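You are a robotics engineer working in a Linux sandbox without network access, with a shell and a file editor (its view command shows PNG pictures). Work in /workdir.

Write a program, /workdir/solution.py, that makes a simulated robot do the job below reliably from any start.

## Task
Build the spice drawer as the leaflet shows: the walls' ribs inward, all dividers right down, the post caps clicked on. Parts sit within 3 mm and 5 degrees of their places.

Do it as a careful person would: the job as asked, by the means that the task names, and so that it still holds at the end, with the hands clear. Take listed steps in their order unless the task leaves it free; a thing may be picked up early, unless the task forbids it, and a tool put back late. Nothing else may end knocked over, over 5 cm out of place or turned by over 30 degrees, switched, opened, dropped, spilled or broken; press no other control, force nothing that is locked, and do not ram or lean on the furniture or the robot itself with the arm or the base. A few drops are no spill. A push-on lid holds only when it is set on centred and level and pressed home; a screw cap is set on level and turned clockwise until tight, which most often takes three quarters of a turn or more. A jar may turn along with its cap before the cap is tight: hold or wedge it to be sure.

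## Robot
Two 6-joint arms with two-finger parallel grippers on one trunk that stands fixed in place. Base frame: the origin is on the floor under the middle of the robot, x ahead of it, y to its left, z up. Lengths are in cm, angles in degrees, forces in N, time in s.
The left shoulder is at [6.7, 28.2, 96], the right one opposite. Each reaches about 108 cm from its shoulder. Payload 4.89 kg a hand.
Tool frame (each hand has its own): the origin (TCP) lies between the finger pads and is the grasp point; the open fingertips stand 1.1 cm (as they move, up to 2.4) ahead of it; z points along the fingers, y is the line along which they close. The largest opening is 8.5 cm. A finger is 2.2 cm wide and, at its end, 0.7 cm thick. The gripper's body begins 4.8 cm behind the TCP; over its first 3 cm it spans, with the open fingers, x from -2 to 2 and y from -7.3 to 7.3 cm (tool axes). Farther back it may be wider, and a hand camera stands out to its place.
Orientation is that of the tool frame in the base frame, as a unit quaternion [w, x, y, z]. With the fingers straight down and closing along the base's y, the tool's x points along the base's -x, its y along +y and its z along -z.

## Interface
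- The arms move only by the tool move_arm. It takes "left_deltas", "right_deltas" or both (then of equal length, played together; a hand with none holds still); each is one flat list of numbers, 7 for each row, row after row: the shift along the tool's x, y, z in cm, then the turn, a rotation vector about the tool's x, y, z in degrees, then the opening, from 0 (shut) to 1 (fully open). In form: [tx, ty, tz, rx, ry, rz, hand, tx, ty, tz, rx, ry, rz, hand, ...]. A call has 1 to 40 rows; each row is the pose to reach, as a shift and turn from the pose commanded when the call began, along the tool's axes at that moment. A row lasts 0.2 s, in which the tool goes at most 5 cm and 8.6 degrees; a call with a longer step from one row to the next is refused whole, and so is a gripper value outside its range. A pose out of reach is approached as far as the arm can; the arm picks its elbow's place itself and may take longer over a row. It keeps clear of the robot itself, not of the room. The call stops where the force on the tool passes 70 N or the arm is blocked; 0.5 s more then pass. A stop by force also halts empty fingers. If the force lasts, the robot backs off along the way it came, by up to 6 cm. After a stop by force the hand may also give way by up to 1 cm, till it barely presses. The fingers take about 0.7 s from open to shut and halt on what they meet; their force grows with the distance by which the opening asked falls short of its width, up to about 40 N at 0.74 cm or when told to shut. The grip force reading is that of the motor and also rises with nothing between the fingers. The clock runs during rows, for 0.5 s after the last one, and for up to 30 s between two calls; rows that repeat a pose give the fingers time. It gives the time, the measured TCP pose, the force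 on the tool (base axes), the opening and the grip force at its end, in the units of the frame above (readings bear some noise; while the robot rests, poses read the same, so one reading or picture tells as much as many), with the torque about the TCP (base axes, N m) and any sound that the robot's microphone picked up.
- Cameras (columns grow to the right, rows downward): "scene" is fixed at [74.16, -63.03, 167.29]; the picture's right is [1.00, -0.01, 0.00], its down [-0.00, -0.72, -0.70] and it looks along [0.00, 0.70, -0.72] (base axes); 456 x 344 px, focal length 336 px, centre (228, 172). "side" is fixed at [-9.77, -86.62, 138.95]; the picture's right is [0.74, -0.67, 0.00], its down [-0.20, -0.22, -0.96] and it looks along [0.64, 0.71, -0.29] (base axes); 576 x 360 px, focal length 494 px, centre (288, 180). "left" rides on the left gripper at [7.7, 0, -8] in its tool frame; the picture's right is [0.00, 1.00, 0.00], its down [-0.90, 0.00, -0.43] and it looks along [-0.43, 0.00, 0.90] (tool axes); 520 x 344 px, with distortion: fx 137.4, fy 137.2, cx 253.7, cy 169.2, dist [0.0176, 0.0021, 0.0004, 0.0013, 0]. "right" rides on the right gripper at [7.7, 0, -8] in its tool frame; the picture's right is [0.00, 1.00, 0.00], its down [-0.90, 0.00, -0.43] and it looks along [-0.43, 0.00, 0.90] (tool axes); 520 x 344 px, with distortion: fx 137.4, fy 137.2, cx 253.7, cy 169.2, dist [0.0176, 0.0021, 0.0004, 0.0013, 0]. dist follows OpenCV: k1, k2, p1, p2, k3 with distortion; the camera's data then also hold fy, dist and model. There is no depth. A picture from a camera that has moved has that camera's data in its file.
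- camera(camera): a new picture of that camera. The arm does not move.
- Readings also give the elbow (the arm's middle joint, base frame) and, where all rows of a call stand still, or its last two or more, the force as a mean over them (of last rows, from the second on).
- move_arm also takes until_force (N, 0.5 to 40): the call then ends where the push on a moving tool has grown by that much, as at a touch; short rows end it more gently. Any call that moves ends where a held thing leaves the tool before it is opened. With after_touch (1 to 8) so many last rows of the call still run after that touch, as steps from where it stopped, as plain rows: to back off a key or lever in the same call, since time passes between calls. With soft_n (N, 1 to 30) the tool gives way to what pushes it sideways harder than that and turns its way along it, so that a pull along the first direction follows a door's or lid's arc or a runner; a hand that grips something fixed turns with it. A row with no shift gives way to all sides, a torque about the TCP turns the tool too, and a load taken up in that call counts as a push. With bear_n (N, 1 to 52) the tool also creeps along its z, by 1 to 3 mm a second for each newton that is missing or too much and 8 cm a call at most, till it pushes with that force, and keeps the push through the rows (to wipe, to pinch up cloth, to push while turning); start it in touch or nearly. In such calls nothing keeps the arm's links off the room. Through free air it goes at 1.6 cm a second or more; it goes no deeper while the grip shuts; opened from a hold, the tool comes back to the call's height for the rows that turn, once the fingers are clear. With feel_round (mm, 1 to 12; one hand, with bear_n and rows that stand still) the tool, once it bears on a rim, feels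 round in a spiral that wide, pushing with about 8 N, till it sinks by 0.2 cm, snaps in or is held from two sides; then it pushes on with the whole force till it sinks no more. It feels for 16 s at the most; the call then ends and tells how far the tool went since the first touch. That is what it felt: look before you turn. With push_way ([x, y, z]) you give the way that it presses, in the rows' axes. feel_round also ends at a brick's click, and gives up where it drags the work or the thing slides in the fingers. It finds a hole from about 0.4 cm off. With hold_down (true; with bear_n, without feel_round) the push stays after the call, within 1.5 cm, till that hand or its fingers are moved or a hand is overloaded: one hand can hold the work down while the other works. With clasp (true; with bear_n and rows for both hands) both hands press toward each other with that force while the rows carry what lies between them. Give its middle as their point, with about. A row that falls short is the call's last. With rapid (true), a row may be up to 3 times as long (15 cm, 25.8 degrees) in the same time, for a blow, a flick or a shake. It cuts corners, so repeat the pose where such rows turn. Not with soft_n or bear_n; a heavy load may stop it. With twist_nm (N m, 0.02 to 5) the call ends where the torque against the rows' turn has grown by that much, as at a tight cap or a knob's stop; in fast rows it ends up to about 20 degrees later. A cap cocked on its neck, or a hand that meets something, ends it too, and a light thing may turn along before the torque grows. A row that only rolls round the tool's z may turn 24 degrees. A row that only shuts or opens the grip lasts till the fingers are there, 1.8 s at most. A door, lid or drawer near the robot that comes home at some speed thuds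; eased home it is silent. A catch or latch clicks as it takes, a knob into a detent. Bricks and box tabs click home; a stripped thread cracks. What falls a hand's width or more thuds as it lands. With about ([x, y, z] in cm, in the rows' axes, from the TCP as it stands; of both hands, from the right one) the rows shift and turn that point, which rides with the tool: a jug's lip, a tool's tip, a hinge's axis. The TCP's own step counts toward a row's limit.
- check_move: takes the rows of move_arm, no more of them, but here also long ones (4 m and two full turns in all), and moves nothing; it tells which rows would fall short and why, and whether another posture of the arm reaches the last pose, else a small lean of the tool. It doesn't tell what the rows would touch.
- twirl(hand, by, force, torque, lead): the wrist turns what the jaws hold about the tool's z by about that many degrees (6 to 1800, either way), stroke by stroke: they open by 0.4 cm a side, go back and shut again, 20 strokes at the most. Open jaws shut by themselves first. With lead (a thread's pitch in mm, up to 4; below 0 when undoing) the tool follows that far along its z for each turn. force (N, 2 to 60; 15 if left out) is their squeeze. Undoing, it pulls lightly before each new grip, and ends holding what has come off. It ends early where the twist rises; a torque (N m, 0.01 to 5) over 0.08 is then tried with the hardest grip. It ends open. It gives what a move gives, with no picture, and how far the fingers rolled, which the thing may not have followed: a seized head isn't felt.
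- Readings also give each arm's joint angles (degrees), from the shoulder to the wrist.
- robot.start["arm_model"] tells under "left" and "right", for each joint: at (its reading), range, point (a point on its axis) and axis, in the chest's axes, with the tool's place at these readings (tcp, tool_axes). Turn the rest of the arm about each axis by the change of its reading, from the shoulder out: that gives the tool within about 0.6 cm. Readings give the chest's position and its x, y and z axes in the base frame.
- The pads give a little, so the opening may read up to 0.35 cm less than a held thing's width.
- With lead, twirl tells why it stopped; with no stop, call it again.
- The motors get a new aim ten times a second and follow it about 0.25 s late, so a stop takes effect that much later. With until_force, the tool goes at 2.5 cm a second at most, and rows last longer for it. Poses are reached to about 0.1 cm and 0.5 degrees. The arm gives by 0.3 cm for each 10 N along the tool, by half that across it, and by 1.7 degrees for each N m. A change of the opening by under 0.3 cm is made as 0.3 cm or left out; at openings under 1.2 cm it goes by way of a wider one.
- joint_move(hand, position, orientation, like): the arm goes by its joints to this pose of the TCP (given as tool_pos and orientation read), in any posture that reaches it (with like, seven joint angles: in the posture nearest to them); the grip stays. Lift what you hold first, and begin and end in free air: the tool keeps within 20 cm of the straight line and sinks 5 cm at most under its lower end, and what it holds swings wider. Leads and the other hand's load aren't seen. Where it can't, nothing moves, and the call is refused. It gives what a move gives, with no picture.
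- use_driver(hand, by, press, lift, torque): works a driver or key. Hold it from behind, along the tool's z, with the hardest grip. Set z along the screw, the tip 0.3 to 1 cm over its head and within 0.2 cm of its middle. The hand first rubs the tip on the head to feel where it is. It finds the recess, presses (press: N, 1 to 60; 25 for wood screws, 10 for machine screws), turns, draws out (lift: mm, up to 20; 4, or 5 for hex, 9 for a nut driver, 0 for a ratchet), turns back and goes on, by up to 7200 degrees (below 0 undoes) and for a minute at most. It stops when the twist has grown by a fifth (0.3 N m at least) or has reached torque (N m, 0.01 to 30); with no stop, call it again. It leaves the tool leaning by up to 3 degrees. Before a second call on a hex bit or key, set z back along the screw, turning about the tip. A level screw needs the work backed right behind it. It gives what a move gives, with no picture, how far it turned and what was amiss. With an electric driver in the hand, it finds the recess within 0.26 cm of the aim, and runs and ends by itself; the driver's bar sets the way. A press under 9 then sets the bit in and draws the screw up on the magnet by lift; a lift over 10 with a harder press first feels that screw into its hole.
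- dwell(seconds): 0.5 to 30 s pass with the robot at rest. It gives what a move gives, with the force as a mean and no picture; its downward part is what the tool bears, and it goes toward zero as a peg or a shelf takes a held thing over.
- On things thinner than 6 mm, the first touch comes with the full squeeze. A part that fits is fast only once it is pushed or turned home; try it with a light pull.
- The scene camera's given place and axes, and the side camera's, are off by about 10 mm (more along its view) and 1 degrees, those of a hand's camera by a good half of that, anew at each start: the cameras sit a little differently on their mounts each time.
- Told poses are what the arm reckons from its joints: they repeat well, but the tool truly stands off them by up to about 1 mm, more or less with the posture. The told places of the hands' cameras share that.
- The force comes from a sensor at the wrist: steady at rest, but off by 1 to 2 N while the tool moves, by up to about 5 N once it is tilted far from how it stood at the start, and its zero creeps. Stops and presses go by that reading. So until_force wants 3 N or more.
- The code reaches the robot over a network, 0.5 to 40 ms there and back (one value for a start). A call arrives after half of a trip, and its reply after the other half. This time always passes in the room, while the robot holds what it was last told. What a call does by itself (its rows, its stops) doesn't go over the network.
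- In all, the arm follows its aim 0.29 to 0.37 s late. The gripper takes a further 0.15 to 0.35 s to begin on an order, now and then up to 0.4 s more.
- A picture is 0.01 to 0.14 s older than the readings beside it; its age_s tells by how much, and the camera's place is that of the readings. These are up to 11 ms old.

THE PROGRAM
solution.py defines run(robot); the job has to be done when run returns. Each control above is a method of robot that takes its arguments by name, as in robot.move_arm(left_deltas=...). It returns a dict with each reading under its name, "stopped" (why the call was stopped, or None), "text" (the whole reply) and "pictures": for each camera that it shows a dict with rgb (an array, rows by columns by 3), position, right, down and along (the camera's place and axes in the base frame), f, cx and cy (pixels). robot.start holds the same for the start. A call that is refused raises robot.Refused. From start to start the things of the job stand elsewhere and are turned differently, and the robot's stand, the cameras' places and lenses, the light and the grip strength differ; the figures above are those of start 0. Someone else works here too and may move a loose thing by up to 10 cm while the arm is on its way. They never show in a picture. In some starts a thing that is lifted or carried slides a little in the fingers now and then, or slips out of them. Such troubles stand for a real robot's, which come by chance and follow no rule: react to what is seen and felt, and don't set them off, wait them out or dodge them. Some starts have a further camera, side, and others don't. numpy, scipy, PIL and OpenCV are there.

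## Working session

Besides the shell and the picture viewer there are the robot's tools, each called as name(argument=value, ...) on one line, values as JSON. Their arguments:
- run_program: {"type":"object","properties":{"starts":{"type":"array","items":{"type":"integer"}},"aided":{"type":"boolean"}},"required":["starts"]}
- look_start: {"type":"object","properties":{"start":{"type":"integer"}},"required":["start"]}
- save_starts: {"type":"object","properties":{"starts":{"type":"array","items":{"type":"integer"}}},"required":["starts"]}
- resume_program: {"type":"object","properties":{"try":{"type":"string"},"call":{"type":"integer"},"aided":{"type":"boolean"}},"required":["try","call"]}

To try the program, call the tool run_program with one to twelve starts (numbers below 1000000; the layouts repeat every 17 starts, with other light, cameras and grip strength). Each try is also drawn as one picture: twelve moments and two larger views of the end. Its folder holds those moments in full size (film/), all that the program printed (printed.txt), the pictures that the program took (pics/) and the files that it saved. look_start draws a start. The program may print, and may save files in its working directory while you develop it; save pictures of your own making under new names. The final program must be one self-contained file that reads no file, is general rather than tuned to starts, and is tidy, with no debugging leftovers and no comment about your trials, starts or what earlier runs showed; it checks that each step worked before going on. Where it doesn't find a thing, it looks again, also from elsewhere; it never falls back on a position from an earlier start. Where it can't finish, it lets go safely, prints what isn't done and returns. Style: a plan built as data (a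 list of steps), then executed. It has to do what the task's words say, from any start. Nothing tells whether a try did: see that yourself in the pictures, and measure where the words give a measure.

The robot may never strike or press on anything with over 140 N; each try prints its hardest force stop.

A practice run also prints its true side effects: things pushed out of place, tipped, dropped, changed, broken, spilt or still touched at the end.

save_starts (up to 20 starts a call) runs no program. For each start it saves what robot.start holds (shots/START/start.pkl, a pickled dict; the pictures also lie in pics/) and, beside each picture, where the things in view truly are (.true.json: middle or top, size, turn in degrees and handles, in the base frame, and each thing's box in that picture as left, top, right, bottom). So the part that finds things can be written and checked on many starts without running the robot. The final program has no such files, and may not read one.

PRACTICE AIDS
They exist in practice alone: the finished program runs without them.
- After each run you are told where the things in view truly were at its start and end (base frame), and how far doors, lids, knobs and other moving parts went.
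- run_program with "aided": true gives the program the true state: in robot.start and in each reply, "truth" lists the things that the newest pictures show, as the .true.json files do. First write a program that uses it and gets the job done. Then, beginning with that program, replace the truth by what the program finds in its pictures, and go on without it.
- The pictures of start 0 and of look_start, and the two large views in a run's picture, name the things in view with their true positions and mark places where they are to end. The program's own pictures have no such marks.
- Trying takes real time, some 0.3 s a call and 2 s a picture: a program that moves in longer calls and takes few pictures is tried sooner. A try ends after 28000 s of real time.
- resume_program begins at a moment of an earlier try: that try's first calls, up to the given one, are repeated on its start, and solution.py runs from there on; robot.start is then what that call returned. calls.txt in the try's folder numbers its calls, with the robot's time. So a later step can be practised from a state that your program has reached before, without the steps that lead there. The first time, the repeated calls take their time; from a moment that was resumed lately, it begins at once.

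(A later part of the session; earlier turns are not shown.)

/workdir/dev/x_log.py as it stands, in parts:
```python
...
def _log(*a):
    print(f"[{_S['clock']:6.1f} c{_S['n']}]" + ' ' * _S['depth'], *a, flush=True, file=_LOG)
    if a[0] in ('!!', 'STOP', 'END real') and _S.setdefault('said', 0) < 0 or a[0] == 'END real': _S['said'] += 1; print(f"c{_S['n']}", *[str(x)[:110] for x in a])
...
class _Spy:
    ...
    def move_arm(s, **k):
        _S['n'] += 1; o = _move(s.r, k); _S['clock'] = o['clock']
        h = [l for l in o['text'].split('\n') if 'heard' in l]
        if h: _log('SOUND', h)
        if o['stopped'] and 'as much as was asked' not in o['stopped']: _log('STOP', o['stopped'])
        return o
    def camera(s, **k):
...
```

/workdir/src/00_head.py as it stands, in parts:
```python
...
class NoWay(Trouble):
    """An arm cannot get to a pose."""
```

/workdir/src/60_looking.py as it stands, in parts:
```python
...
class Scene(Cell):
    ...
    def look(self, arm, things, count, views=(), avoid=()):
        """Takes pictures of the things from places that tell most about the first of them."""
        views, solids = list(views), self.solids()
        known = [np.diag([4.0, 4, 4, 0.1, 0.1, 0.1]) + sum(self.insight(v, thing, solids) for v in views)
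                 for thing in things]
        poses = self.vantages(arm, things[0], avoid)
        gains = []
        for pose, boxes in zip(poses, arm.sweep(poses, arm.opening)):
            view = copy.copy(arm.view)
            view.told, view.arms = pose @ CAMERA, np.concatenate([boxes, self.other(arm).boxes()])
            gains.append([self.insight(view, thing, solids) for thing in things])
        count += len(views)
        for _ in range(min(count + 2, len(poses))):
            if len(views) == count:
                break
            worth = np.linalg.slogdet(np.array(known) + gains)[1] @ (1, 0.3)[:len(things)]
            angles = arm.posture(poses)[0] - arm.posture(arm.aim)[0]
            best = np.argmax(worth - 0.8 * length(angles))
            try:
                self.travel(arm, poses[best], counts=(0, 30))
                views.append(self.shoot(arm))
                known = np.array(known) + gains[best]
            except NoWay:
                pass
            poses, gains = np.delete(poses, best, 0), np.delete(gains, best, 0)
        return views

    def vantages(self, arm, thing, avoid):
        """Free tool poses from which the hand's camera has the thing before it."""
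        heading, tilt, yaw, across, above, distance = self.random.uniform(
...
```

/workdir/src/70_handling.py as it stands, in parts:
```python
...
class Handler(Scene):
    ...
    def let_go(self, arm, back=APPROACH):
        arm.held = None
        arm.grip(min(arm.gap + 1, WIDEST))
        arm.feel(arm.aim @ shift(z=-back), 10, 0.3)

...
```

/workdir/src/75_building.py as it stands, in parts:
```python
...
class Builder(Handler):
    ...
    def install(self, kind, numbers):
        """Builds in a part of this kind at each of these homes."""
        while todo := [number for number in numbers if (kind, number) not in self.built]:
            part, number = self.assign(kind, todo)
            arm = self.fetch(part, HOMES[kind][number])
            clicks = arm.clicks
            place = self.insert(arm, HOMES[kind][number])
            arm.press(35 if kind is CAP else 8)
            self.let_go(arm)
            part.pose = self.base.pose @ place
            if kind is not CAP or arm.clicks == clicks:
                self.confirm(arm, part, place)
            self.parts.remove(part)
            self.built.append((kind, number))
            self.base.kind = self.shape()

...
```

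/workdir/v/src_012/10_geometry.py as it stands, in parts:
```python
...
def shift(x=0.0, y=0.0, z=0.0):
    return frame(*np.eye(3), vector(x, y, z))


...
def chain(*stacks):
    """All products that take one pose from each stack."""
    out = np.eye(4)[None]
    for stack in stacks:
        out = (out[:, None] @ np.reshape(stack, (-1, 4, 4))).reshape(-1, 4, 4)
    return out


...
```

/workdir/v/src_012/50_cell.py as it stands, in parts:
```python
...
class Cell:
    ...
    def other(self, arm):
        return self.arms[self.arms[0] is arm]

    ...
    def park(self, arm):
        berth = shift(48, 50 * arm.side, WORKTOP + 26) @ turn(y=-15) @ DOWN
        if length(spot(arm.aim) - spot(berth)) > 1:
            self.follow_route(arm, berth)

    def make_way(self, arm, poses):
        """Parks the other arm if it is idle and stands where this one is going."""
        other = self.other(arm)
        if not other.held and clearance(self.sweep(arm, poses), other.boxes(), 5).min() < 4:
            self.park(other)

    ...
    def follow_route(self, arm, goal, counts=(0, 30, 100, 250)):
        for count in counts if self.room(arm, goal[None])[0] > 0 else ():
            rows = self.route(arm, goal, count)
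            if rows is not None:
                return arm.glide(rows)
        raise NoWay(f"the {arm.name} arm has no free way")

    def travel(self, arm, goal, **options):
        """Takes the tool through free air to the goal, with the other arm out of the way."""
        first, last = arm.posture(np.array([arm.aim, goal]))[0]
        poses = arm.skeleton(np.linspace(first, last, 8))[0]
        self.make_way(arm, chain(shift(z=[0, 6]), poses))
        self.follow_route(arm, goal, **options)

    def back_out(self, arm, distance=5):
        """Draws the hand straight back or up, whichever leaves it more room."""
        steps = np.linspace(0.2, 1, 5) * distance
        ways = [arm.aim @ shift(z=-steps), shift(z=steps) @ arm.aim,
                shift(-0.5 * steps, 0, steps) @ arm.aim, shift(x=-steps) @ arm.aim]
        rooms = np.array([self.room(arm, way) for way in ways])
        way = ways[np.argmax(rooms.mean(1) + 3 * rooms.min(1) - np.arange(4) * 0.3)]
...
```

```bash
cd /workdir; python - <<'P'
import re
def sub(f,a,b):
    s=open(f).read(); assert s.count(a)==1,(f,a,s.count(a)); open(f,'w').write(s.replace(a,b))
sub('src/50_cell.py','''        self.make_way(arm, chain(shift(z=[0, 6]), poses))
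        self.follow_route(arm, goal, **options)
''','''        self.make_way(arm, chain(shift(z=[0, 6]), poses))
        try:
            self.follow_route(arm, goal, **options)
        except NoWay:
            if self.other(arm).held:
                raise
            self.park(self.other(arm))
            self.follow_route(arm, goal, **options)
''')
sub('src/60_looking.py','''            poses, gains = np.delete(poses, best, 0), np.delete(gains, best, 0)
        return views
''','''            poses, gains = np.delete(poses, best, 0), np.delete(gains, best, 0)
        if not views:
            raise NoWay(f"the {arm.name} camera cannot get a view of a {things[0].kind.name}")
        return views
''')
sub('src/75_building.py','''            self.let_go(arm)
            part.pose = self.base.pose @ place
''','''            self.let_go(arm)
            part.pose, self.sought = self.base.pose @ place, None
''')
sub('dev/x_log.py','''        if o['stopped'] and 'as much as was asked' not in o['stopped']: _log('STOP', o['stopped'])
''','''        if o['stopped'] and 'as much as was asked' not in o['stopped']: _log('STOP', o['stopped'], [o[a + '_tool_pos'] for a in ('left', 'right') if a + '_deltas' in k])
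''')
P
./build.sh dev/x_log.py; export OMP_NUM_THREADS=1 OPENBLAS_NUM_THREADS=1; python -c "import cv2; print(cv2.__version__, hasattr(cv2,'createLineSegmentDetector'))"; du -sh runs; df -h /workdir | tail -1
```

```text
1799 solution.py
4.12.0 True
3.5G	runs
/dev/vda        252G  5.0G   77G   7% /
```

run_program(starts=[100,101,102,103,104,105,106,107,108,109,110,111], aided=true)

```text
start 100: the program ran to its end; ended at 1438 s after 694 calls; force stops 0; side effects: none; picture: runs/015_start100/film.png
truly, at the start (base frame, cm): corner post middle [61.7, 23.5, 95.5], turned 34.0 degrees; corner post middle [64.2, -16.1, 93.8], turned 173.0 degrees; corner post middle [63.8, 34.0, 95.9], turned -90.0 degrees; corner post middle [63.8, -28.0, 95.9], turned -90.0 degrees; long wall middle [84.3, 35.6, 95.1], turned 0.0 degrees; short wall middle [84.3, -33.3, 95.1], turned 180.0 degrees; long wall middle [84.3, 39.2, 95.1], turned 0.0 degrees; short wall middle [84.3, -36.9, 95.1], turned 180.0 degrees; long divider middle [84.3, 24.5, 94.1], turned 0.0 degrees; long divider middle [84.3, 28.1, 94.1], turned 0.0 degrees; long divider middle [84.3, 31.7, 94.1], turned 0.0 degrees; cross divider middle [84.3, -18.5, 94.1], turned 0.0 degrees; cross divider middle [84.3, -22.1, 94.1], turned 0.0 degrees; cross divider middle [84.3, -25.7, 94.1], turned 0.0 degrees; cross divider middle [84.3, -29.3, 94.1], turned 0.0 degrees; post cap middle [71.6, 44.7, 91.6], turned 17.0 degrees
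truly, at the end (base frame, cm): corner post middle [85.3, 17.9, 95.9], turned 90.0 degrees; corner post middle [85.2, -12.1, 95.9], turned 90.0 degrees; corner post middle [61.3, 17.9, 95.9], turned -90.0 degrees; corner post middle [61.2, -12.0, 95.9], turned -92.0 degrees; long wall middle [84.9, 3.0, 96.1], turned 90.0 degrees; short wall middle [73.3, 17.6, 96.1], turned 180.0 degrees; long wall middle [61.6, 2.9, 96.1], turned -90.0 degrees; short wall middle [73.3, -11.7, 96.1], turned 0.0 degrees; long divider middle [79.1, 3.0, 95.1], turned -90.0 degrees; long divider middle [73.3, 2.9, 95.1], turned 90.0 degrees; long divider middle [67.5, 2.9, 95.1], turned 90.0 degrees; cross divider middle [73.3, 5.9, 95.1], turned 0.0 degrees; cross divider middle [73.3, 0.1, 95.1], turned 0.0 degrees; cross divider middle [73.3, 11.6, 95.1], turned 0.0 degrees; cross divider middle [73.2, -5.8, 95.1], turned 0.0 degrees; post cap middle [61.3, 17.9, 100.3], turned 179.0 degrees
c694 END real 1758 pics 203

start 101: the program ran to its end; ended at 1651 s after 800 calls; force stops 0; side effects: none; picture: runs/015_start101/film.png
truly, at the start (base frame, cm): corner post middle [68.6, 18.1, 95.1], turned 92.0 degrees; corner post middle [62.6, -27.8, 95.5], turned 174.0 degrees; corner post middle [63.8, 24.0, 95.9], turned -90.0 degrees; corner post middle [68.2, -44.0, 95.5], turned 163.0 degrees; long wall middle [84.3, 25.6, 95.1], turned 0.0 degrees; short wall middle [84.3, -43.3, 95.1], turned 180.0 degrees; long wall middle [84.3, 29.2, 95.1], turned 0.0 degrees; short wall middle [84.3, -46.9, 95.1], turned 180.0 degrees; long divider middle [84.3, 14.5, 94.1], turned 0.0 degrees; long divider middle [84.7, 18.1, 94.1], turned 0.0 degrees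; long divider middle [84.3, 21.7, 94.1], turned 0.0 degrees; cross divider middle [84.3, -28.5, 94.1], turned 0.0 degrees; cross divider middle [84.3, -32.1, 94.1], turned 0.0 degrees; cross divider middle [84.3, -35.7, 94.1], turned 0.0 degrees; cross divider middle [84.3, -39.3, 94.1], turned 0.0 degrees; post cap middle [71.1, 34.3, 91.6], turned 131.0 degrees
truly, at the end (base frame, cm): corner post middle [85.3, 8.0, 95.9], turned 89.0 degrees; corner post middle [61.2, -22.0, 95.9], turned 177.0 degrees; corner post middle [61.3, 8.0, 95.9], turned -89.0 degrees; corner post middle [85.3, -22.1, 95.9], turned 180.0 degrees; long wall middle [85.0, -7.0, 96.1], turned 90.0 degrees; short wall middle [73.3, 7.7, 96.1], turned -180.0 degrees; long wall middle [61.7, -7.0, 96.1], turned -90.0 degrees; short wall middle [73.3, -21.7, 96.1], turned 0.0 degrees; long divider middle [79.1, -7.0, 95.1], turned -90.0 degrees; long divider middle [73.3, -7.0, 95.1], turned -90.0 degrees; long divider middle [67.5, -7.0, 95.1], turned 90.0 degrees; cross divider middle [73.3, 1.8, 95.1], turned 0.0 degrees; cross divider middle [73.3, -15.7, 95.1], turned 0.0 degrees; cross divider middle [73.3, -9.8, 95.1], turned 0.0 degrees; cross divider middle [73.3, -4.1, 95.1], turned 0.0 degrees; post cap middle [61.3, 8.0, 100.3], turned -76.0 degrees
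c800 END real 1956 pics 246

start 102: the program ran to its end; ended at 1516 s after 744 calls; force stops 0; side effects: none; picture: runs/015_start102/film.png
truly, at the start (base frame, cm): corner post middle [64.7, 28.4, 95.5], turned -40.0 degrees; corner post middle [62.5, -12.3, 95.5], turned -6.0 degrees; corner post middle [63.8, 39.0, 95.9], turned -90.0 degrees; corner post middle [63.8, -23.0, 95.9], turned -90.0 degrees; long wall middle [84.3, 40.7, 95.1], turned 0.0 degrees; short wall middle [84.3, -28.3, 95.1], turned -180.0 degrees; long wall middle [84.3, 44.3, 95.1], turned 0.0 degrees; short wall middle [84.3, -31.9, 95.1], turned -180.0 degrees; long divider middle [84.3, 29.5, 94.1], turned 0.0 degrees; long divider middle [84.3, 33.1, 94.1], turned 0.0 degrees; long divider middle [84.3, 36.7, 94.1], turned 0.0 degrees; cross divider middle [84.3, -13.5, 94.1], turned 0.0 degrees; cross divider middle [84.3, -17.1, 94.1], turned 0.0 degrees; cross divider middle [84.3, -20.7, 94.1], turned 0.0 degrees; cross divider middle [84.3, -24.3, 94.1], turned 0.0 degrees; post cap middle [65.9, 51.6, 91.6], turned 171.0 degrees
truly, at the end (base frame, cm): corner post middle [85.3, 22.9, 95.9], turned 0.0 degrees; corner post middle [85.3, -7.1, 95.9], turned 90.0 degrees; corner post middle [61.3, 22.9, 95.9], turned -90.0 degrees; corner post middle [61.3, -7.0, 95.9], turned -89.0 degrees; long wall middle [61.6, 7.9, 96.1], turned -90.0 degrees; short wall middle [73.2, 22.6, 96.1], turned 180.0 degrees; long wall middle [85.0, 8.0, 96.1], turned 90.0 degrees; short wall middle [73.3, -6.7, 96.1], turned 0.0 degrees; long divider middle [79.0, 8.0, 95.1], turned -90.0 degrees; long divider middle [67.4, 7.9, 95.1], turned 90.0 degrees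; long divider middle [73.2, 7.9, 95.1], turned 90.0 degrees; cross divider middle [73.2, 16.7, 95.1], turned 0.0 degrees; cross divider middle [73.3, -0.8, 95.1], turned 0.0 degrees; cross divider middle [73.1, 10.9, 95.1], turned 0.0 degrees; cross divider middle [73.3, 5.0, 95.1], turned 0.0 degrees; post cap middle [61.3, 22.9, 100.3], turned 96.0 degrees
c744 END real 1845 pics 206

start 103: the program ran to its end; ended at 1738 s after 842 calls; force stops 0; side effects: none; picture: runs/015_start103/film.png
truly, at the start (base frame, cm): corner post middle [67.1, 11.4, 93.3], turned -138.0 degrees; corner post middle [73.1, -27.9, 92.7], turned -71.0 degrees; corner post middle [69.8, 31.4, 95.5], turned -74.0 degrees; corner post middle [68.0, -45.3, 92.4], turned 0.0 degrees; long wall middle [89.3, 25.7, 95.1], turned 0.0 degrees; short wall middle [89.3, -43.3, 95.1], turned -180.0 degrees; long wall middle [89.3, 29.3, 95.1], turned 0.0 degrees; short wall middle [89.3, -46.9, 95.1], turned -180.0 degrees; long divider middle [89.3, 14.5, 94.1], turned 0.0 degrees; long divider middle [89.3, 18.1, 94.1], turned 0.0 degrees; long divider middle [89.3, 21.7, 94.1], turned 0.0 degrees; cross divider middle [89.3, -28.5, 94.1], turned 0.0 degrees; cross divider middle [89.3, -32.1, 94.1], turned 0.0 degrees; cross divider middle [89.3, -35.7, 94.1], turned 0.0 degrees; cross divider middle [89.3, -39.3, 94.1], turned 0.0 degrees; post cap middle [78.8, 38.2, 91.6], turned 70.0 degrees
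truly, at the end (base frame, cm): corner post middle [90.3, -21.9, 95.9], turned -90.0 degrees; corner post middle [90.4, 8.1, 95.9], turned 180.0 degrees; corner post middle [66.4, 8.1, 95.9], turned -90.0 degrees; corner post middle [66.3, -21.9, 95.9], turned 90.0 degrees; long wall middle [90.0, -6.9, 96.1], turned 90.0 degrees; short wall middle [78.3, -21.5, 96.1], turned 0.0 degrees; long wall middle [66.8, -6.8, 96.1], turned -90.0 degrees; short wall middle [78.4, 7.7, 96.1], turned -180.0 degrees; long divider middle [84.2, -6.9, 95.1], turned 90.0 degrees; long divider middle [78.4, -6.9, 95.1], turned -90.0 degrees; long divider middle [72.6, -6.9, 95.1], turned -90.0 degrees; cross divider middle [78.4, -9.8, 95.1], turned 0.0 degrees; cross divider middle [78.4, -4.0, 95.1], turned 0.0 degrees; cross divider middle [78.5, 1.8, 95.1], turned 0.0 degrees; cross divider middle [78.4, -15.6, 95.1], turned 0.0 degrees; post cap middle [66.4, 8.1, 100.3], turned 128.0 degrees
c842 END real 2028 pics 267

start 104: the program ran to its end; ended at 1456 s after 701 calls; force stops 0; side effects: none; picture: runs/015_start104/film.png
truly, at the start (base frame, cm): corner post middle [59.8, 26.7, 95.5], turned -25.0 degrees; corner post middle [69.1, -23.5, 95.5], turned 177.0 degrees; corner post middle [63.8, 34.0, 95.9], turned -90.0 degrees; corner post middle [68.5, -31.5, 95.5], turned -137.0 degrees; long wall middle [84.3, 35.7, 95.1], turned 0.0 degrees; short wall middle [84.3, -33.3, 95.1], turned -180.0 degrees; long wall middle [84.3, 39.3, 95.1], turned 0.0 degrees; short wall middle [84.3, -36.9, 95.1], turned -180.0 degrees; long divider middle [84.3, 24.5, 94.1], turned 0.0 degrees; long divider middle [84.3, 28.1, 94.1], turned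 0.0 degrees; long divider middle [84.3, 31.7, 94.1], turned 0.0 degrees; cross divider middle [84.3, -18.5, 94.1], turned 0.0 degrees; cross divider middle [84.3, -22.1, 94.1], turned 0.0 degrees; cross divider middle [84.3, -25.7, 94.1], turned 0.0 degrees; cross divider middle [84.3, -29.3, 94.1], turned 0.0 degrees; post cap middle [71.2, 46.9, 91.6], turned -40.0 degrees
truly, at the end (base frame, cm): corner post middle [85.4, 17.7, 95.9], turned -1.0 degrees; corner post middle [85.0, -12.3, 95.9], turned -1.0 degrees; corner post middle [61.3, 17.9, 95.9], turned -90.0 degrees; corner post middle [61.0, -12.0, 95.9], turned 179.0 degrees; long wall middle [84.8, 2.8, 96.1], turned 89.0 degrees; short wall middle [73.0, -11.8, 96.1], turned -1.0 degrees; long wall middle [61.5, 3.0, 96.1], turned -91.0 degrees; short wall middle [73.4, 17.5, 96.1], turned 180.0 degrees; long divider middle [73.2, 2.8, 95.1], turned 89.0 degrees; long divider middle [79.0, 2.8, 95.1], turned -91.0 degrees; long divider middle [67.4, 2.9, 95.1], turned 89.0 degrees; cross divider middle [73.2, 5.8, 95.1], turned -1.0 degrees; cross divider middle [73.2, 0.0, 95.1], turned -1.0 degrees; cross divider middle [73.2, 11.6, 95.1], turned 0.0 degrees; cross divider middle [73.1, -5.9, 95.1], turned -1.0 degrees; post cap middle [61.3, 17.9, 100.3], turned 33.0 degrees
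c701 END real 1783 pics 202

start 105: the program ran to its end; ended at 1428 s after 716 calls; force stops 0; side effects: none; picture: runs/015_start105/film.png
truly, at the start (base frame, cm): corner post middle [68.9, 22.4, 93.3], turned -162.0 degrees; corner post middle [70.6, -22.4, 92.8], turned -87.0 degrees; corner post middle [72.0, 43.6, 95.5], turned 172.0 degrees; corner post middle [71.0, -27.5, 92.9], turned 0.0 degrees; long wall middle [84.3, 35.7, 95.1], turned 0.0 degrees; short wall middle [84.3, -33.3, 95.1], turned -180.0 degrees; long wall middle [84.3, 39.3, 95.1], turned 0.0 degrees; short wall middle [84.3, -36.9, 95.1], turned -180.0 degrees; long divider middle [84.3, 24.5, 94.1], turned 0.0 degrees; long divider middle [84.3, 28.1, 94.1], turned 0.0 degrees; long divider middle [84.3, 31.7, 94.1], turned 0.0 degrees; cross divider middle [84.3, -18.5, 94.1], turned 0.0 degrees; cross divider middle [86.7, -22.1, 94.1], turned 0.0 degrees; cross divider middle [84.3, -25.5, 94.1], turned 0.0 degrees; cross divider middle [84.5, -29.3, 94.1], turned 0.0 degrees; post cap middle [66.1, 39.9, 91.6], turned -174.0 degrees
truly, at the end (base frame, cm): corner post middle [85.2, -12.0, 95.9], turned -90.0 degrees; corner post middle [61.2, 18.0, 95.9], turned -89.0 degrees; corner post middle [85.2, 18.0, 95.9], turned 180.0 degrees; corner post middle [61.2, -12.0, 95.9], turned 0.0 degrees; long wall middle [61.6, 3.0, 96.1], turned -90.0 degrees; short wall middle [73.2, -11.6, 96.1], turned 0.0 degrees; long wall middle [84.8, 3.1, 96.1], turned 90.0 degrees; short wall middle [73.2, 17.7, 96.1], turned 180.0 degrees; long divider middle [79.0, 3.0, 95.1], turned -90.0 degrees; long divider middle [73.2, 3.0, 95.1], turned 90.0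 degrees; long divider middle [67.4, 3.0, 95.1], turned 90.0 degrees; cross divider middle [73.2, 0.1, 95.1], turned 0.0 degrees; cross divider middle [73.2, 6.0, 95.1], turned 0.0 degrees; cross divider middle [73.2, 11.8, 95.1], turned 0.0 degrees; cross divider middle [73.3, -5.6, 95.1], turned 0.0 degrees; post cap middle [61.2, 18.0, 100.3], turned -101.0 degrees
c716 END real 1801 pics 209

start 106: the program ran to its end; ended at 1511 s after 740 calls; force stops 0; side effects: none; picture: runs/015_start106/film.png
truly, at the start (base frame, cm): corner post middle [63.8, 27.5, 95.9], turned -90.0 degrees; corner post middle [70.5, -21.4, 92.9], turned -90.0 degrees; corner post middle [63.8, 34.0, 95.9], turned -90.0 degrees; corner post middle [64.4, -32.1, 95.5], turned 34.0 degrees; long wall middle [84.3, 35.7, 95.1], turned 0.0 degrees; short wall middle [84.3, -33.3, 95.1], turned -180.0 degrees; long wall middle [84.3, 39.3, 95.1], turned 0.0 degrees; short wall middle [84.3, -36.9, 95.1], turned -180.0 degrees; long divider middle [84.3, 24.5, 94.1], turned 0.0 degrees; long divider middle [84.3, 28.1, 94.1], turned 0.0 degrees; long divider middle [84.3, 31.7, 94.1], turned 0.0 degrees; cross divider middle [84.3, -18.5, 94.1], turned 0.0 degrees; cross divider middle [85.9, -22.1, 94.1], turned 0.0 degrees; cross divider middle [84.3, -25.7, 94.1], turned 0.0 degrees; cross divider middle [84.3, -29.3, 94.1], turned 0.0 degrees; post cap middle [62.6, 39.2, 91.6], turned -8.0 degrees
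truly, at the end (base frame, cm): corner post middle [61.2, 18.0, 95.9], turned -89.0 degrees; corner post middle [61.2, -12.0, 95.9], turned -91.0 degrees; corner post middle [85.2, 18.0, 95.9], turned -180.0 degrees; corner post middle [85.2, -11.9, 95.9], turned 90.0 degrees; long wall middle [84.8, 3.0, 96.1], turned 90.0 degrees; short wall middle [73.2, 17.7, 96.1], turned -180.0 degrees; long wall middle [61.6, 2.9, 96.1], turned -90.0 degrees; short wall middle [73.3, -11.6, 96.1], turned 0.0 degrees; long divider middle [79.0, 3.0, 95.1], turned -90.0 degrees; long divider middle [73.2, 3.0, 95.1], turned 90.0 degrees; long divider middle [67.4, 2.9, 95.1], turned 90.0 degrees; cross divider middle [73.2, 0.1, 95.1], turned 0.0 degrees; cross divider middle [73.2, 5.9, 95.1], turned 0.0 degrees; cross divider middle [73.2, -5.8, 95.1], turned 0.0 degrees; cross divider middle [73.2, 11.7, 95.1], turned 0.0 degrees; post cap middle [85.2, 18.0, 100.3], turned 52.0 degrees
c740 END real 1831 pics 222

start 107: the program ran to its end; ended at 1542 s after 763 calls; force stops 0; side effects: none; picture: runs/015_start107/film.png
truly, at the start (base frame, cm): corner post middle [59.9, 28.0, 95.5], turned 150.0 degrees; corner post middle [63.8, -21.5, 95.9], turned -90.0 degrees; corner post middle [63.8, 34.0, 95.9], turned -90.0 degrees; corner post middle [69.6, -26.1, 95.5], turned -173.0 degrees; long wall middle [84.3, 35.7, 95.1], turned 0.0 degrees; short wall middle [84.3, -33.3, 95.1], turned -180.0 degrees; long wall middle [84.3, 39.3, 95.1], turned 0.0 degrees; short wall middle [84.3, -36.9, 95.1], turned -180.0 degrees; long divider middle [84.3, 24.5, 94.1], turned 0.0 degrees; long divider middle [84.3, 28.1, 94.1], turned 0.0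 degrees; long divider middle [84.3, 31.7, 94.1], turned 0.0 degrees; cross divider middle [84.3, -18.5, 94.1], turned 0.0 degrees; cross divider middle [84.3, -22.1, 94.1], turned 0.0 degrees; cross divider middle [84.3, -25.7, 94.1], turned 0.0 degrees; cross divider middle [84.3, -29.3, 94.1], turned 0.0 degrees; post cap middle [76.8, 44.5, 91.6], turned 91.0 degrees
truly, at the end (base frame, cm): corner post middle [61.2, -12.1, 95.9], turned 90.0 degrees; corner post middle [85.3, 17.9, 95.9], turned 0.0 degrees; corner post middle [61.3, 18.0, 95.9], turned -90.0 degrees; corner post middle [85.3, -12.1, 95.9], turned 0.0 degrees; long wall middle [61.6, 3.0, 96.1], turned -90.0 degrees; short wall middle [73.3, 17.6, 96.1], turned 180.0 degrees; long wall middle [84.9, 3.0, 96.1], turned 90.0 degrees; short wall middle [73.2, -11.7, 96.1], turned 0.0 degrees; long divider middle [79.0, 2.9, 95.1], turned -90.0 degrees; long divider middle [73.2, 2.9, 95.1], turned 90.0 degrees; long divider middle [67.4, 2.9, 95.1], turned 90.0 degrees; cross divider middle [73.3, 0.0, 95.1], turned 0.0 degrees; cross divider middle [73.3, 5.9, 95.1], turned 0.0 degrees; cross divider middle [73.3, 11.7, 95.1], turned 0.0 degrees; cross divider middle [73.2, -5.8, 95.1], turned 0.0 degrees; post cap middle [61.3, 18.0, 100.3], turned 162.0 degrees
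c763 END real 1869 pics 228

start 108: the program ran to its end; ended at 2058 s after 940 calls; force stops 0; side effects: none; picture: runs/015_start108/film.png
truly, at the start (base frame, cm): corner post middle [62.1, 13.0, 95.5], turned -145.0 degrees; corner post middle [69.1, -36.2, 95.5], turned 170.0 degrees; corner post middle [63.8, 24.0, 95.9], turned -90.0 degrees; corner post middle [63.8, -38.0, 95.9], turned -90.0 degrees; long wall middle [84.3, 25.6, 95.1], turned 0.0 degrees; short wall middle [84.3, -43.3, 95.1], turned 180.0 degrees; long wall middle [84.3, 29.2, 95.1], turned 0.0 degrees; short wall middle [84.3, -46.9, 95.1], turned 180.0 degrees; long divider middle [84.3, 14.5, 94.1], turned 0.0 degrees; long divider middle [84.3, 18.1, 94.1], turned 0.0 degrees; long divider middle [84.3, 21.7, 94.1], turned 0.0 degrees; cross divider middle [84.3, -28.5, 94.1], turned 0.0 degrees; cross divider middle [84.3, -32.1, 94.1], turned 0.0 degrees; cross divider middle [84.3, -35.7, 94.1], turned 0.0 degrees; cross divider middle [84.3, -39.3, 94.1], turned 0.0 degrees; post cap middle [64.4, 30.1, 91.6], turned -91.0 degrees
truly, at the end (base frame, cm): corner post middle [85.3, 8.0, 95.9], turned 0.0 degrees; corner post middle [61.3, -22.1, 95.9], turned 90.0 degrees; corner post middle [85.3, -22.0, 95.9], turned 180.0 degrees; corner post middle [61.3, 7.9, 95.9], turned -88.0 degrees; long wall middle [84.9, -7.0, 96.1], turned 90.0 degrees; short wall middle [73.3, 7.6, 96.1], turned -180.0 degrees; long wall middle [61.7, -7.0, 96.1], turned -90.0 degrees; short wall middle [73.2, -21.7, 96.1], turned 0.0 degrees; long divider middle [79.1, -7.0, 95.1], turned -90.0 degrees; long divider middle [73.3, -7.0, 95.1], turned -90.0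 degrees; long divider middle [67.5, -7.0, 95.1], turned 90.0 degrees; cross divider middle [73.3, -9.9, 95.1], turned 0.0 degrees; cross divider middle [73.3, -4.1, 95.1], turned 0.0 degrees; cross divider middle [73.2, 1.7, 95.1], turned -180.0 degrees; cross divider middle [73.3, -15.7, 95.1], turned 0.0 degrees; post cap middle [61.3, 7.9, 100.3], turned 61.0 degrees
c940 END real 2355 pics 301

start 109: the program ran to its end; ended at 1628 s after 811 calls; force stops 0; side effects: none; picture: runs/015_start109/film.png
truly, at the start (base frame, cm): corner post middle [65.6, 24.5, 92.4], turned -157.0 degrees; corner post middle [73.7, -16.4, 95.5], turned 25.0 degrees; corner post middle [68.8, 39.0, 95.9], turned -90.0 degrees; corner post middle [72.8, -26.9, 95.5], turned 123.0 degrees; long wall middle [89.3, 40.6, 95.1], turned 0.0 degrees; short wall middle [89.3, -28.3, 95.1], turned 180.0 degrees; long wall middle [89.3, 44.2, 95.1], turned 0.0 degrees; short wall middle [89.3, -31.9, 95.1], turned 180.0 degrees; long divider middle [89.3, 29.5, 94.1], turned 0.0 degrees; long divider middle [89.3, 33.1, 94.1], turned 0.0 degrees; long divider middle [89.3, 36.7, 94.1], turned 0.0 degrees; cross divider middle [89.3, -13.5, 94.1], turned 0.0 degrees; cross divider middle [89.3, -17.1, 94.1], turned 0.0 degrees; cross divider middle [89.3, -20.7, 94.1], turned 0.0 degrees; cross divider middle [89.3, -24.3, 94.1], turned 0.0 degrees; post cap middle [74.3, 48.7, 91.6], turned 48.0 degrees
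truly, at the end (base frame, cm): corner post middle [90.2, -7.1, 95.9], turned -90.0 degrees; corner post middle [90.2, 23.0, 95.9], turned 89.0 degrees; corner post middle [66.2, 23.0, 95.9], turned -89.0 degrees; corner post middle [66.2, -7.0, 95.9], turned 89.0 degrees; long wall middle [66.6, 8.1, 96.1], turned -90.0 degrees; short wall middle [78.2, 22.7, 96.1], turned 180.0 degrees; long wall middle [89.8, 8.1, 96.1], turned 90.0 degrees; short wall middle [78.2, -6.7, 96.1], turned 0.0 degrees; long divider middle [78.2, 8.0, 95.1], turned -90.0 degrees; long divider middle [72.4, 8.0, 95.1], turned 90.0 degrees; long divider middle [84.0, 8.0, 95.1], turned -90.0 degrees; cross divider middle [78.2, 5.1, 95.1], turned 0.0 degrees; cross divider middle [78.2, 16.8, 95.1], turned 0.0 degrees; cross divider middle [78.2, 10.9, 95.1], turned 0.0 degrees; cross divider middle [78.2, -0.7, 95.1], turned 0.0 degrees; post cap middle [66.2, 23.0, 100.3], turned 50.0 degrees
c811 END real 1963 pics 235

start 110: the program ran to its end; ended at 1733 s after 841 calls; force stops 0; side effects: none; picture: runs/015_start110/film.png
truly, at the start (base frame, cm): corner post middle [73.6, 28.8, 95.4], turned -122.0 degrees; corner post middle [73.1, -22.2, 95.5], turned -112.0 degrees; corner post middle [68.8, 34.0, 95.9], turned -90.0 degrees; corner post middle [68.8, -28.0, 95.9], turned -90.0 degrees; long wall middle [89.3, 35.7, 95.1], turned 0.0 degrees; short wall middle [89.3, -33.3, 95.1], turned -180.0 degrees; long wall middle [89.3, 39.3, 95.1], turned 0.0 degrees; short wall middle [89.3, -36.9, 95.1], turned -180.0 degrees; long divider middle [89.3, 24.5, 94.1], turned 0.0 degrees; long divider middle [89.4, 28.1, 94.1], turned 0.0 degrees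; long divider middle [89.3, 31.7, 94.1], turned 0.0 degrees; cross divider middle [89.3, -18.5, 94.1], turned 0.0 degrees; cross divider middle [89.3, -22.1, 94.1], turned 0.0 degrees; cross divider middle [89.3, -25.7, 94.1], turned 0.0 degrees; cross divider middle [89.3, -29.3, 94.1], turned 0.0 degrees; post cap middle [76.1, 44.6, 91.6], turned -168.0 degrees
truly, at the end (base frame, cm): corner post middle [66.3, 18.0, 95.9], turned 180.0 degrees; corner post middle [90.1, -12.1, 95.9], turned 180.0 degrees; corner post middle [90.3, 17.9, 95.9], turned 180.0 degrees; corner post middle [66.1, -12.0, 95.9], turned -90.0 degrees; long wall middle [89.9, 2.9, 96.1], turned 90.0 degrees; short wall middle [78.2, 17.6, 96.1], turned 180.0 degrees; long wall middle [66.5, 3.1, 96.1], turned -90.0 degrees; short wall middle [78.1, -11.7, 96.1], turned -1.0 degrees; long divider middle [83.9, 2.9, 95.1], turned -90.0 degrees; long divider middle [72.3, 3.0, 95.1], turned 90.0 degrees; long divider middle [78.1, 3.0, 95.1], turned -90.0 degrees; cross divider middle [78.2, 5.9, 95.1], turned 0.0 degrees; cross divider middle [78.2, -5.7, 95.1], turned 0.0 degrees; cross divider middle [78.1, 11.7, 95.1], turned 0.0 degrees; cross divider middle [78.2, 0.1, 95.1], turned 0.0 degrees; post cap middle [66.3, 18.0, 100.3], turned 61.0 degrees
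c841 END real 2003 pics 263

start 111: the program ran to its end; ended at 1603 s after 787 calls; force stops 0; side effects: none; picture: runs/015_start111/film.png
truly, at the start (base frame, cm): corner post middle [70.7, 26.1, 92.4], turned 2.0 degrees; corner post middle [69.7, -23.8, 95.5], turned -176.0 degrees; corner post middle [63.8, 34.0, 95.9], turned -90.0 degrees; corner post middle [63.8, -28.0, 95.9], turned -90.0 degrees; long wall middle [84.3, 35.6, 95.1], turned 0.0 degrees; short wall middle [84.3, -33.3, 95.1], turned 180.0 degrees; long wall middle [84.3, 39.2, 95.1], turned 0.0 degrees; short wall middle [84.3, -36.9, 95.1], turned 180.0 degrees; long divider middle [84.5, 24.5, 94.1], turned 1.0 degrees; long divider middle [84.4, 28.0, 94.1], turned 0.0 degrees; long divider middle [84.3, 31.7, 94.1], turned 0.0 degrees; cross divider middle [84.3, -18.5, 94.1], turned 0.0 degrees; cross divider middle [84.3, -22.1, 94.1], turned 0.0 degrees; cross divider middle [84.3, -25.7, 94.1], turned 0.0 degrees; cross divider middle [84.3, -29.3, 94.1], turned 0.0 degrees; post cap middle [58.9, 38.0, 91.6], turned -108.0 degrees
truly, at the end (base frame, cm): corner post middle [85.4, 18.0, 95.9], turned -180.0 degrees; corner post middle [85.4, -12.0, 95.9], turned 90.0 degrees; corner post middle [61.4, 18.0, 95.9], turned -90.0 degrees; corner post middle [61.4, -12.0, 95.9], turned -90.0 degrees; long wall middle [85.0, 3.0, 96.1], turned 90.0 degrees; short wall middle [73.4, -11.6, 96.1], turned 0.0 degrees; long wall middle [61.8, 3.0, 96.1], turned -90.0 degrees; short wall middle [73.4, 17.6, 96.1], turned -180.0 degrees; long divider middle [79.2, 3.0, 95.1], turned -90.0 degrees; long divider middle [73.4, 3.0, 95.1], turned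 90.0 degrees; long divider middle [67.6, 3.0, 95.1], turned 90.0 degrees; cross divider middle [73.4, 11.7, 95.1], turned 0.0 degrees; cross divider middle [73.4, 0.1, 95.1], turned 0.0 degrees; cross divider middle [73.4, -5.7, 95.1], turned 0.0 degrees; cross divider middle [73.4, 5.9, 95.1], turned 180.0 degrees; post cap middle [61.4, 18.0, 100.3], turned 11.0 degrees
c787 END real 1908 pics 235
```

```bash
cd /workdir; cp -r src v/src_015; for n in $(seq 100 111); do echo "== $n snaps $(grep -c SOUND.*snap runs/015_start$n/log.txt)"; grep -E "!!|STOP|thud|tamp" runs/015_start$n/log.txt | cut -c1-210; grep "lower" runs/015_start$n/log.txt | grep -v None | cut -c1-120; done
```

```text
== 100 snaps 4
[ 962.1 c462]   lower 2.0 pitch [0.04] -> [0.73 0.  ]
== 101 snaps 4
[ 512.7 c259]    !! NoWay the right arm has no free way
[ 991.6 c478]   !! Lost a cap is not where it was
[ 439.5 c221]   lower 8.5 pitch [-0.15] -> [7. 1.]
== 102 snaps 4
[ 455.8 c220]   lower 8.5 pitch [-0.23] -> [7. 1.]
[ 627.5 c301]   lower 8.5 pitch [0.05 0.16] -> [inf -1.]
[ 902.1 c433]   lower 2.0 pitch [-0.04] -> [0.88 0.  ]
[ 906.6 c436]   lower 1.4 pitch [-0.11] -> [0.75 0.  ]
[ 911.0 c439]   lower 1.2 pitch [-0.] -> [0.77 0.  ]
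[ 915.4 c442]   lower 1.3 pitch [-0.] -> [0.86 0.  ]
[ 919.8 c445]   lower 1.4 pitch [0.05] -> [0.72 0.  ]
[ 924.2 c448]   lower 1.2 pitch [0.01] -> [0.83 0.  ]
[ 929.1 c451]   lower 1.3 pitch [-0.01] -> [0.36 0.  ]
[ 934.0 c454]   lower 0.9 pitch [-0.16] -> [0.38 0.  ]
[ 977.4 c472]   lower 2.0 pitch [-0.27] -> [0.79 0.  ]
[ 981.9 c475]   lower 1.3 pitch [0.35] -> [0.68 0.  ]
[ 986.4 c478]   lower 1.2 pitch [-0.19] -> [0.76 0.  ]
[ 990.8 c481]   lower 1.3 pitch [-0.19] -> [0.85 0.  ]
[1045.0 c507]   lower 2.0 pitch [0.16] -> [0.63 0.  ]
[1479.6 c726]   lower 7.5 pitch [-0.19] -> [7. 1.]
== 103 snaps 4
[ 174.0 c90]   !! Lost a cap is not where it was
[ 686.1 c337]  !! Lost a long wall is missing
[ 389.0 c195]   lower 2.0 pitch [0.07] -> [0.95 0.  ]
[ 632.2 c311]   lower 8.5 pitch [-0.37] -> [7. 1.]
[1208.5 c584]   lower 2.0 pitch [-0.2] -> [0.76 0.  ]
[1260.3 c610]   lower 2.0 pitch [0.38] -> [0.61 0.  ]
== 104 snaps 4
[ 845.2 c407]   lower 2.0 pitch [0.07] -> [0.74 0.  ]
[ 951.4 c457]   lower 2.0 pitch [0.11] -> [0.58 0.  ]
[1015.2 c486]   lower 7.5 pitch [-0.03  0.05 -0.52] -> [5. 1.]
[1020.1 c489]   lower 5.5 pitch [-0.35] -> [5. 1.]
== 105 snaps 4
[ 929.1 c462]   lower 2.0 pitch [-0.09] -> [0.74 0.  ]
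[ 979.6 c490]   lower 7.5 pitch [ 0.18  0.18 -0.39] -> [5. 1.]
[ 986.0 c494]   lower 5.5 pitch [-0.23 -0.39] -> [inf  1.]
== 106 snaps 4
[ 415.1 c206]   lower 2.0 pitch [0.02] -> [0.98 0.  ]
[1103.3 c529]   lower 7.5 pitch [ 0.07  0.07 -0.74] -> [5. 1.]
== 107 snaps 4
[ 405.9 c206]   !! Lost a long wall is not where it was
[ 992.1 c492]   lower 2.0 pitch [0.1] -> [0.71 0.  ]
[1047.3 c518]   lower 2.0 pitch [-0.33] -> [0.65 0.  ]
[1493.6 c739]   lower 7.5 pitch [ 0.25  0.25 -0.09 -0.21] -> [inf  1.]
== 108 snaps 4
[ 346.2 c164]    STOP stopped in row 22 (right hand): the held thing left the tool; the commanded pose is now the measured one [[88.78, -21.57, 101.39]]
[ 346.2 c164]    !! Lost a post slipped out of the right hand
[ 674.5 c320]    !! NoWay the right arm has no free way
[ 707.9 c321]      !! NoWay the right arm has no free way
[ 707.9 c321]      !! NoWay the right arm has no free way
[ 852.9 c380]    !! NoWay the right arm has no free way
[1593.6 c716]    SOUND ['heard: thud']
[1593.6 c716]    STOP stopped in row 10 (left hand): the held thing left the tool; the commanded pose is now the measured one [[77.63, 15.87, 113.01]]
[1593.6 c716]    !! Lost a long divider slipped out of the left hand
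== 109 snaps 4
[ 108.8 c53]   !! Lost a cap is not where it was
[1061.5 c509]   lower 2.0 pitch [0.1] -> [0.68 0.  ]
[1154.0 c560]   lower 7.5 pitch [0.06 0.06 0.3 ] -> [ 5. -1.]
[1227.2 c598]   lower 7.5 pitch [ 0.07  0.07  0.07  0.07 -0.74] -> [0.38 0.  ]
[1231.8 c601]   lower 0.9 pitch [-0.52] -> [0.4 0. ]
[1236.3 c604]   lower 0.9 pitch [-0.38] -> [0.38 0.  ]
[1240.8 c607]   lower 0.9 pitch [-0.34] -> [0.38 0.  ]
[1245.3 c610]   lower 0.9 pitch [-0.23] -> [0.37 0.  ]
[1249.8 c613]   lower 0.9 pitch [-0.17] -> [0.39 0.  ]
[1254.3 c616]   lower 0.9 pitch [-0.07] -> [0.37 0.  ]
[1258.8 c619]   lower 0.9 pitch [-0.06] -> [0.37 0.  ]
[1275.9 c629]   lower 7.5 pitch [-0.2] -> [7. 1.]
== 110 snaps 4
[ 673.2 c327]    SOUND ['heard: thud']
[ 673.2 c327]    STOP stopped in row 6 (right hand): the held thing left the tool; the commanded pose is now the measured one [[86.39, -32.74, 110.53]]
[ 673.2 c327]    !! Lost a short wall slipped out of the right hand
[1021.7 c498]   !! Lost a cap is not where it was
[1565.3 c760]   lower 7.5 pitch [ 0.08  0.08  0.08  0.08 -0.49] -> [0.36 0.  ]
[1693.0 c823]   lower 7.5 pitch [-0.26] -> [7. 1.]
== 111 snaps 4
[1004.4 c483]   STOP stopped in row 5 (right hand): the held thing left the tool; the commanded pose is now the measured one [[68.93, -35.22, 96.24]]
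[1004.4 c483]   !! Lost a cap slipped out of the right hand
[ 647.8 c305]   lower 8.5 pitch [0.7] -> [ 7. -1.]
[ 652.5 c308]   lower 7.5 pitch [0.8] -> [ 7. -1.]
```

```bash
cd /workdir; show(){ awk -v a=$2 -v b=$3 '{match($0,/c[0-9]+\]/); c=substr($0,RSTART+1,RLENGTH-2)+0; if(c>=a&&c<=b)print}' runs/$1/log.txt | cut -c1-${4:-230}; }; declare -f show > /tmp/show.sh; show 015_start101 245 262; echo ....; show 015_start108 312 325;  echo ...; show 015_start108 366 384
```

```text
[ 480.5 c246] install long wall [1]
[ 480.5 c246]  scheme long wall@[84.36 25.32 91.61] [12.  0.  0.]
[ 480.5 c246]   -> right set 0 x-5.8 z5.2 t-48 rest None
[ 480.5 c246]  inspect right long wall@[84.36 25.32 91.61]
[ 493.0 c251]   locate [-0.02 -0.01 -0.02  0.1   0.4   0.19] q 0.56 [111.7 194. ]
[ 493.0 c251]   inspected [ 6.9 32.3 -1.   0.2  0.4  0.1] up [-0.01  0.    1.  ]
[ 493.0 c251]  scheme long wall@[84.34 25.31 91.59] [12.  0.  0.]
[ 493.0 c251]   -> right set 0 x-5.8 z5.2 t-48 rest None
[ 493.0 c251]  take right long wall@[84.34 25.31 91.59] <<run_path>.Grasps object at 0x7f0ad30991d0> 350 [v,v]
[ 505.0 c255]   locate [-0.01  0.    0.05 -0.07 -0.07 -0.01] q 0.57 [ 82.13 130.  ]
[ 510.7 c258]   gap 0.81 34.7 F [0.5, 1.1, 0.3]
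[ 512.7 c259]  insert right [12.  0.  0.]
[ 512.7 c259]   hover right [12.  0.  0.]
[ 512.7 c259]    !! NoWay the right arm has no free way
[ 512.7 c259] recover
[ 512.7 c259]  free_hands
[ 546.2 c260]   put_aside right
[ 546.2 c260]    leave right [6. 0. 0.]
[ 546.2 c260]     hover right [6. 0. 0.]
....
[ 656.1 c313]   locate [ 0.06 -0.   -0.04 -0.13  0.    0.02] q 0.40 [ 82.54 219.  ]
[ 656.1 c313]   inspected [ 7.  32.3 -1.1 -0.1  0.1  0. ] up [-0. -0.  1.]
[ 656.1 c313]  scheme long wall@[84.37 25.22 91.51] [12.  0.  0.]
[ 656.1 c313]   -> right set 0 x-5.8 z5.2 t-48 rest None
[ 656.1 c313]  take right long wall@[84.37 25.22 91.51] <<run_path>.Grasps object at 0x7f6c9bc311d0> 350 [v,v]
[ 666.6 c316]   locate [ 0.01 -0.01  0.01 -0.11 -0.06  0.01] q 0.43 [ 71.31 132.  ]
[ 672.4 c319]   gap 0.8 35.1 F [-2.5, 1.8, 1.1]
[ 674.5 c320]  insert right [12.  0.  0.]
[ 674.5 c320]   hover right [12.  0.  0.]
[ 674.5 c320]    !! NoWay the right arm has no free way
[ 674.5 c320] recover
[ 674.5 c320]  free_hands
[ 707.9 c321]   put_aside right
[ 707.9 c321]    leave right [0. 0. 0.]
[ 707.9 c321]     hover right [0. 0. 0.]
[ 707.9 c321]      !! NoWay the right arm has no free way
[ 707.9 c321]    leave right [3. 0. 0.]
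[ 707.9 c321]     hover right [3. 0. 0.]
[ 707.9 c321]      !! NoWay the right arm has no free way
[ 742.3 c322]    feel 4 left 0.49 F [-1.7, 2.1, 1.6] T [-0.06, 0.01, -0.18] miss [ 0.   -0.03  0.49]
[ 742.3 c322]    let_go right
...
[ 819.2 c369]  take_stock <20>
[ 819.2 c369]   stock [] [('cap', [-12.9, 37.0, -1.6, 0.0, 0.0, -0.0]), ('cap', [-14.6, -36.7, -1.6, 0.0, 0.0, -0.0]), ('cap', [-10.0, -5.1, 0.2, 1.0, -0.4, -150.0]), ('cap', [-10.1, 5.0, 0.2, 0.1, -0.8, -30.0]), ('short wall', [7
[ 819.2 c369]  review <20>
[ 819.2 c369]   built post 3 0.48 0.48 [ 0.14 -0.02] [ 0.13 -0.02]
[ 819.2 c369]   built post 2 0.59 0.59 [ 0.06 -0.12] [ 0.06 -0.11]
[ 819.2 c369]   built post 0 0.55 0.55 [ 0.08 -0.12] [ 0.08 -0.12]
[ 819.2 c369]   built post 1 0.47 0.47 [ 0.16 -0.09] [ 0.16 -0.09]
[ 819.2 c369]   built long wall 0 0.57 0.57 [ 0.09 -0.02] [ 0.08 -0.02]
[ 819.2 c369] install long wall [1]
[ 819.2 c369]  scheme long wall@[84.28 25.14 91.55] [12.  0.  0.]
[ 819.2 c369]   -> right set 0 x-5.8 z5.2 t-48 rest None
[ 819.2 c369]  inspect right long wall@[84.28 25.14 91.55]
[ 835.1 c373]   locate [-0.01  0.04 -0.04  0.06  0.3   0.03] q 0.40 [ 67.01 128.  ]
[ 835.1 c373]   inspected [ 6.9 32.3 -1.1  0.   0.5 -0. ] up [-0.01  0.    1.  ]
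[ 835.1 c373]  scheme long wall@[84.27 25.18 91.51] [12.  0.  0.]
[ 835.1 c373]   -> right set 0 x-5.8 z5.2 t-48 rest None
[ 835.1 c373]  take right long wall@[84.27 25.18 91.51] <<run_path>.Grasps object at 0x7f6c9bc311d0> 350 [v,v]
[ 844.8 c376]   locate [ 0.01 -0.03  0.01 -0.26 -0.04 -0.01] q 0.43 [ 71.78 130.  ]
[ 850.8 c379]   gap 0.8 35.6 F [-2.2, 2.3, 1.6]
[ 852.9 c380]  insert right [12.  0.  0.]
[ 852.9 c380]   hover right [12.  0.  0.]
[ 852.9 c380]    !! NoWay the right arm has no free way
[ 852.9 c380] recover
[ 852.9 c380]  free_hands
[ 886.3 c381]   put_aside right
[ 886.3 c381]    leave right [6. 0. 0.]
[ 886.3 c381]     hover right [6. 0. 0.]
```

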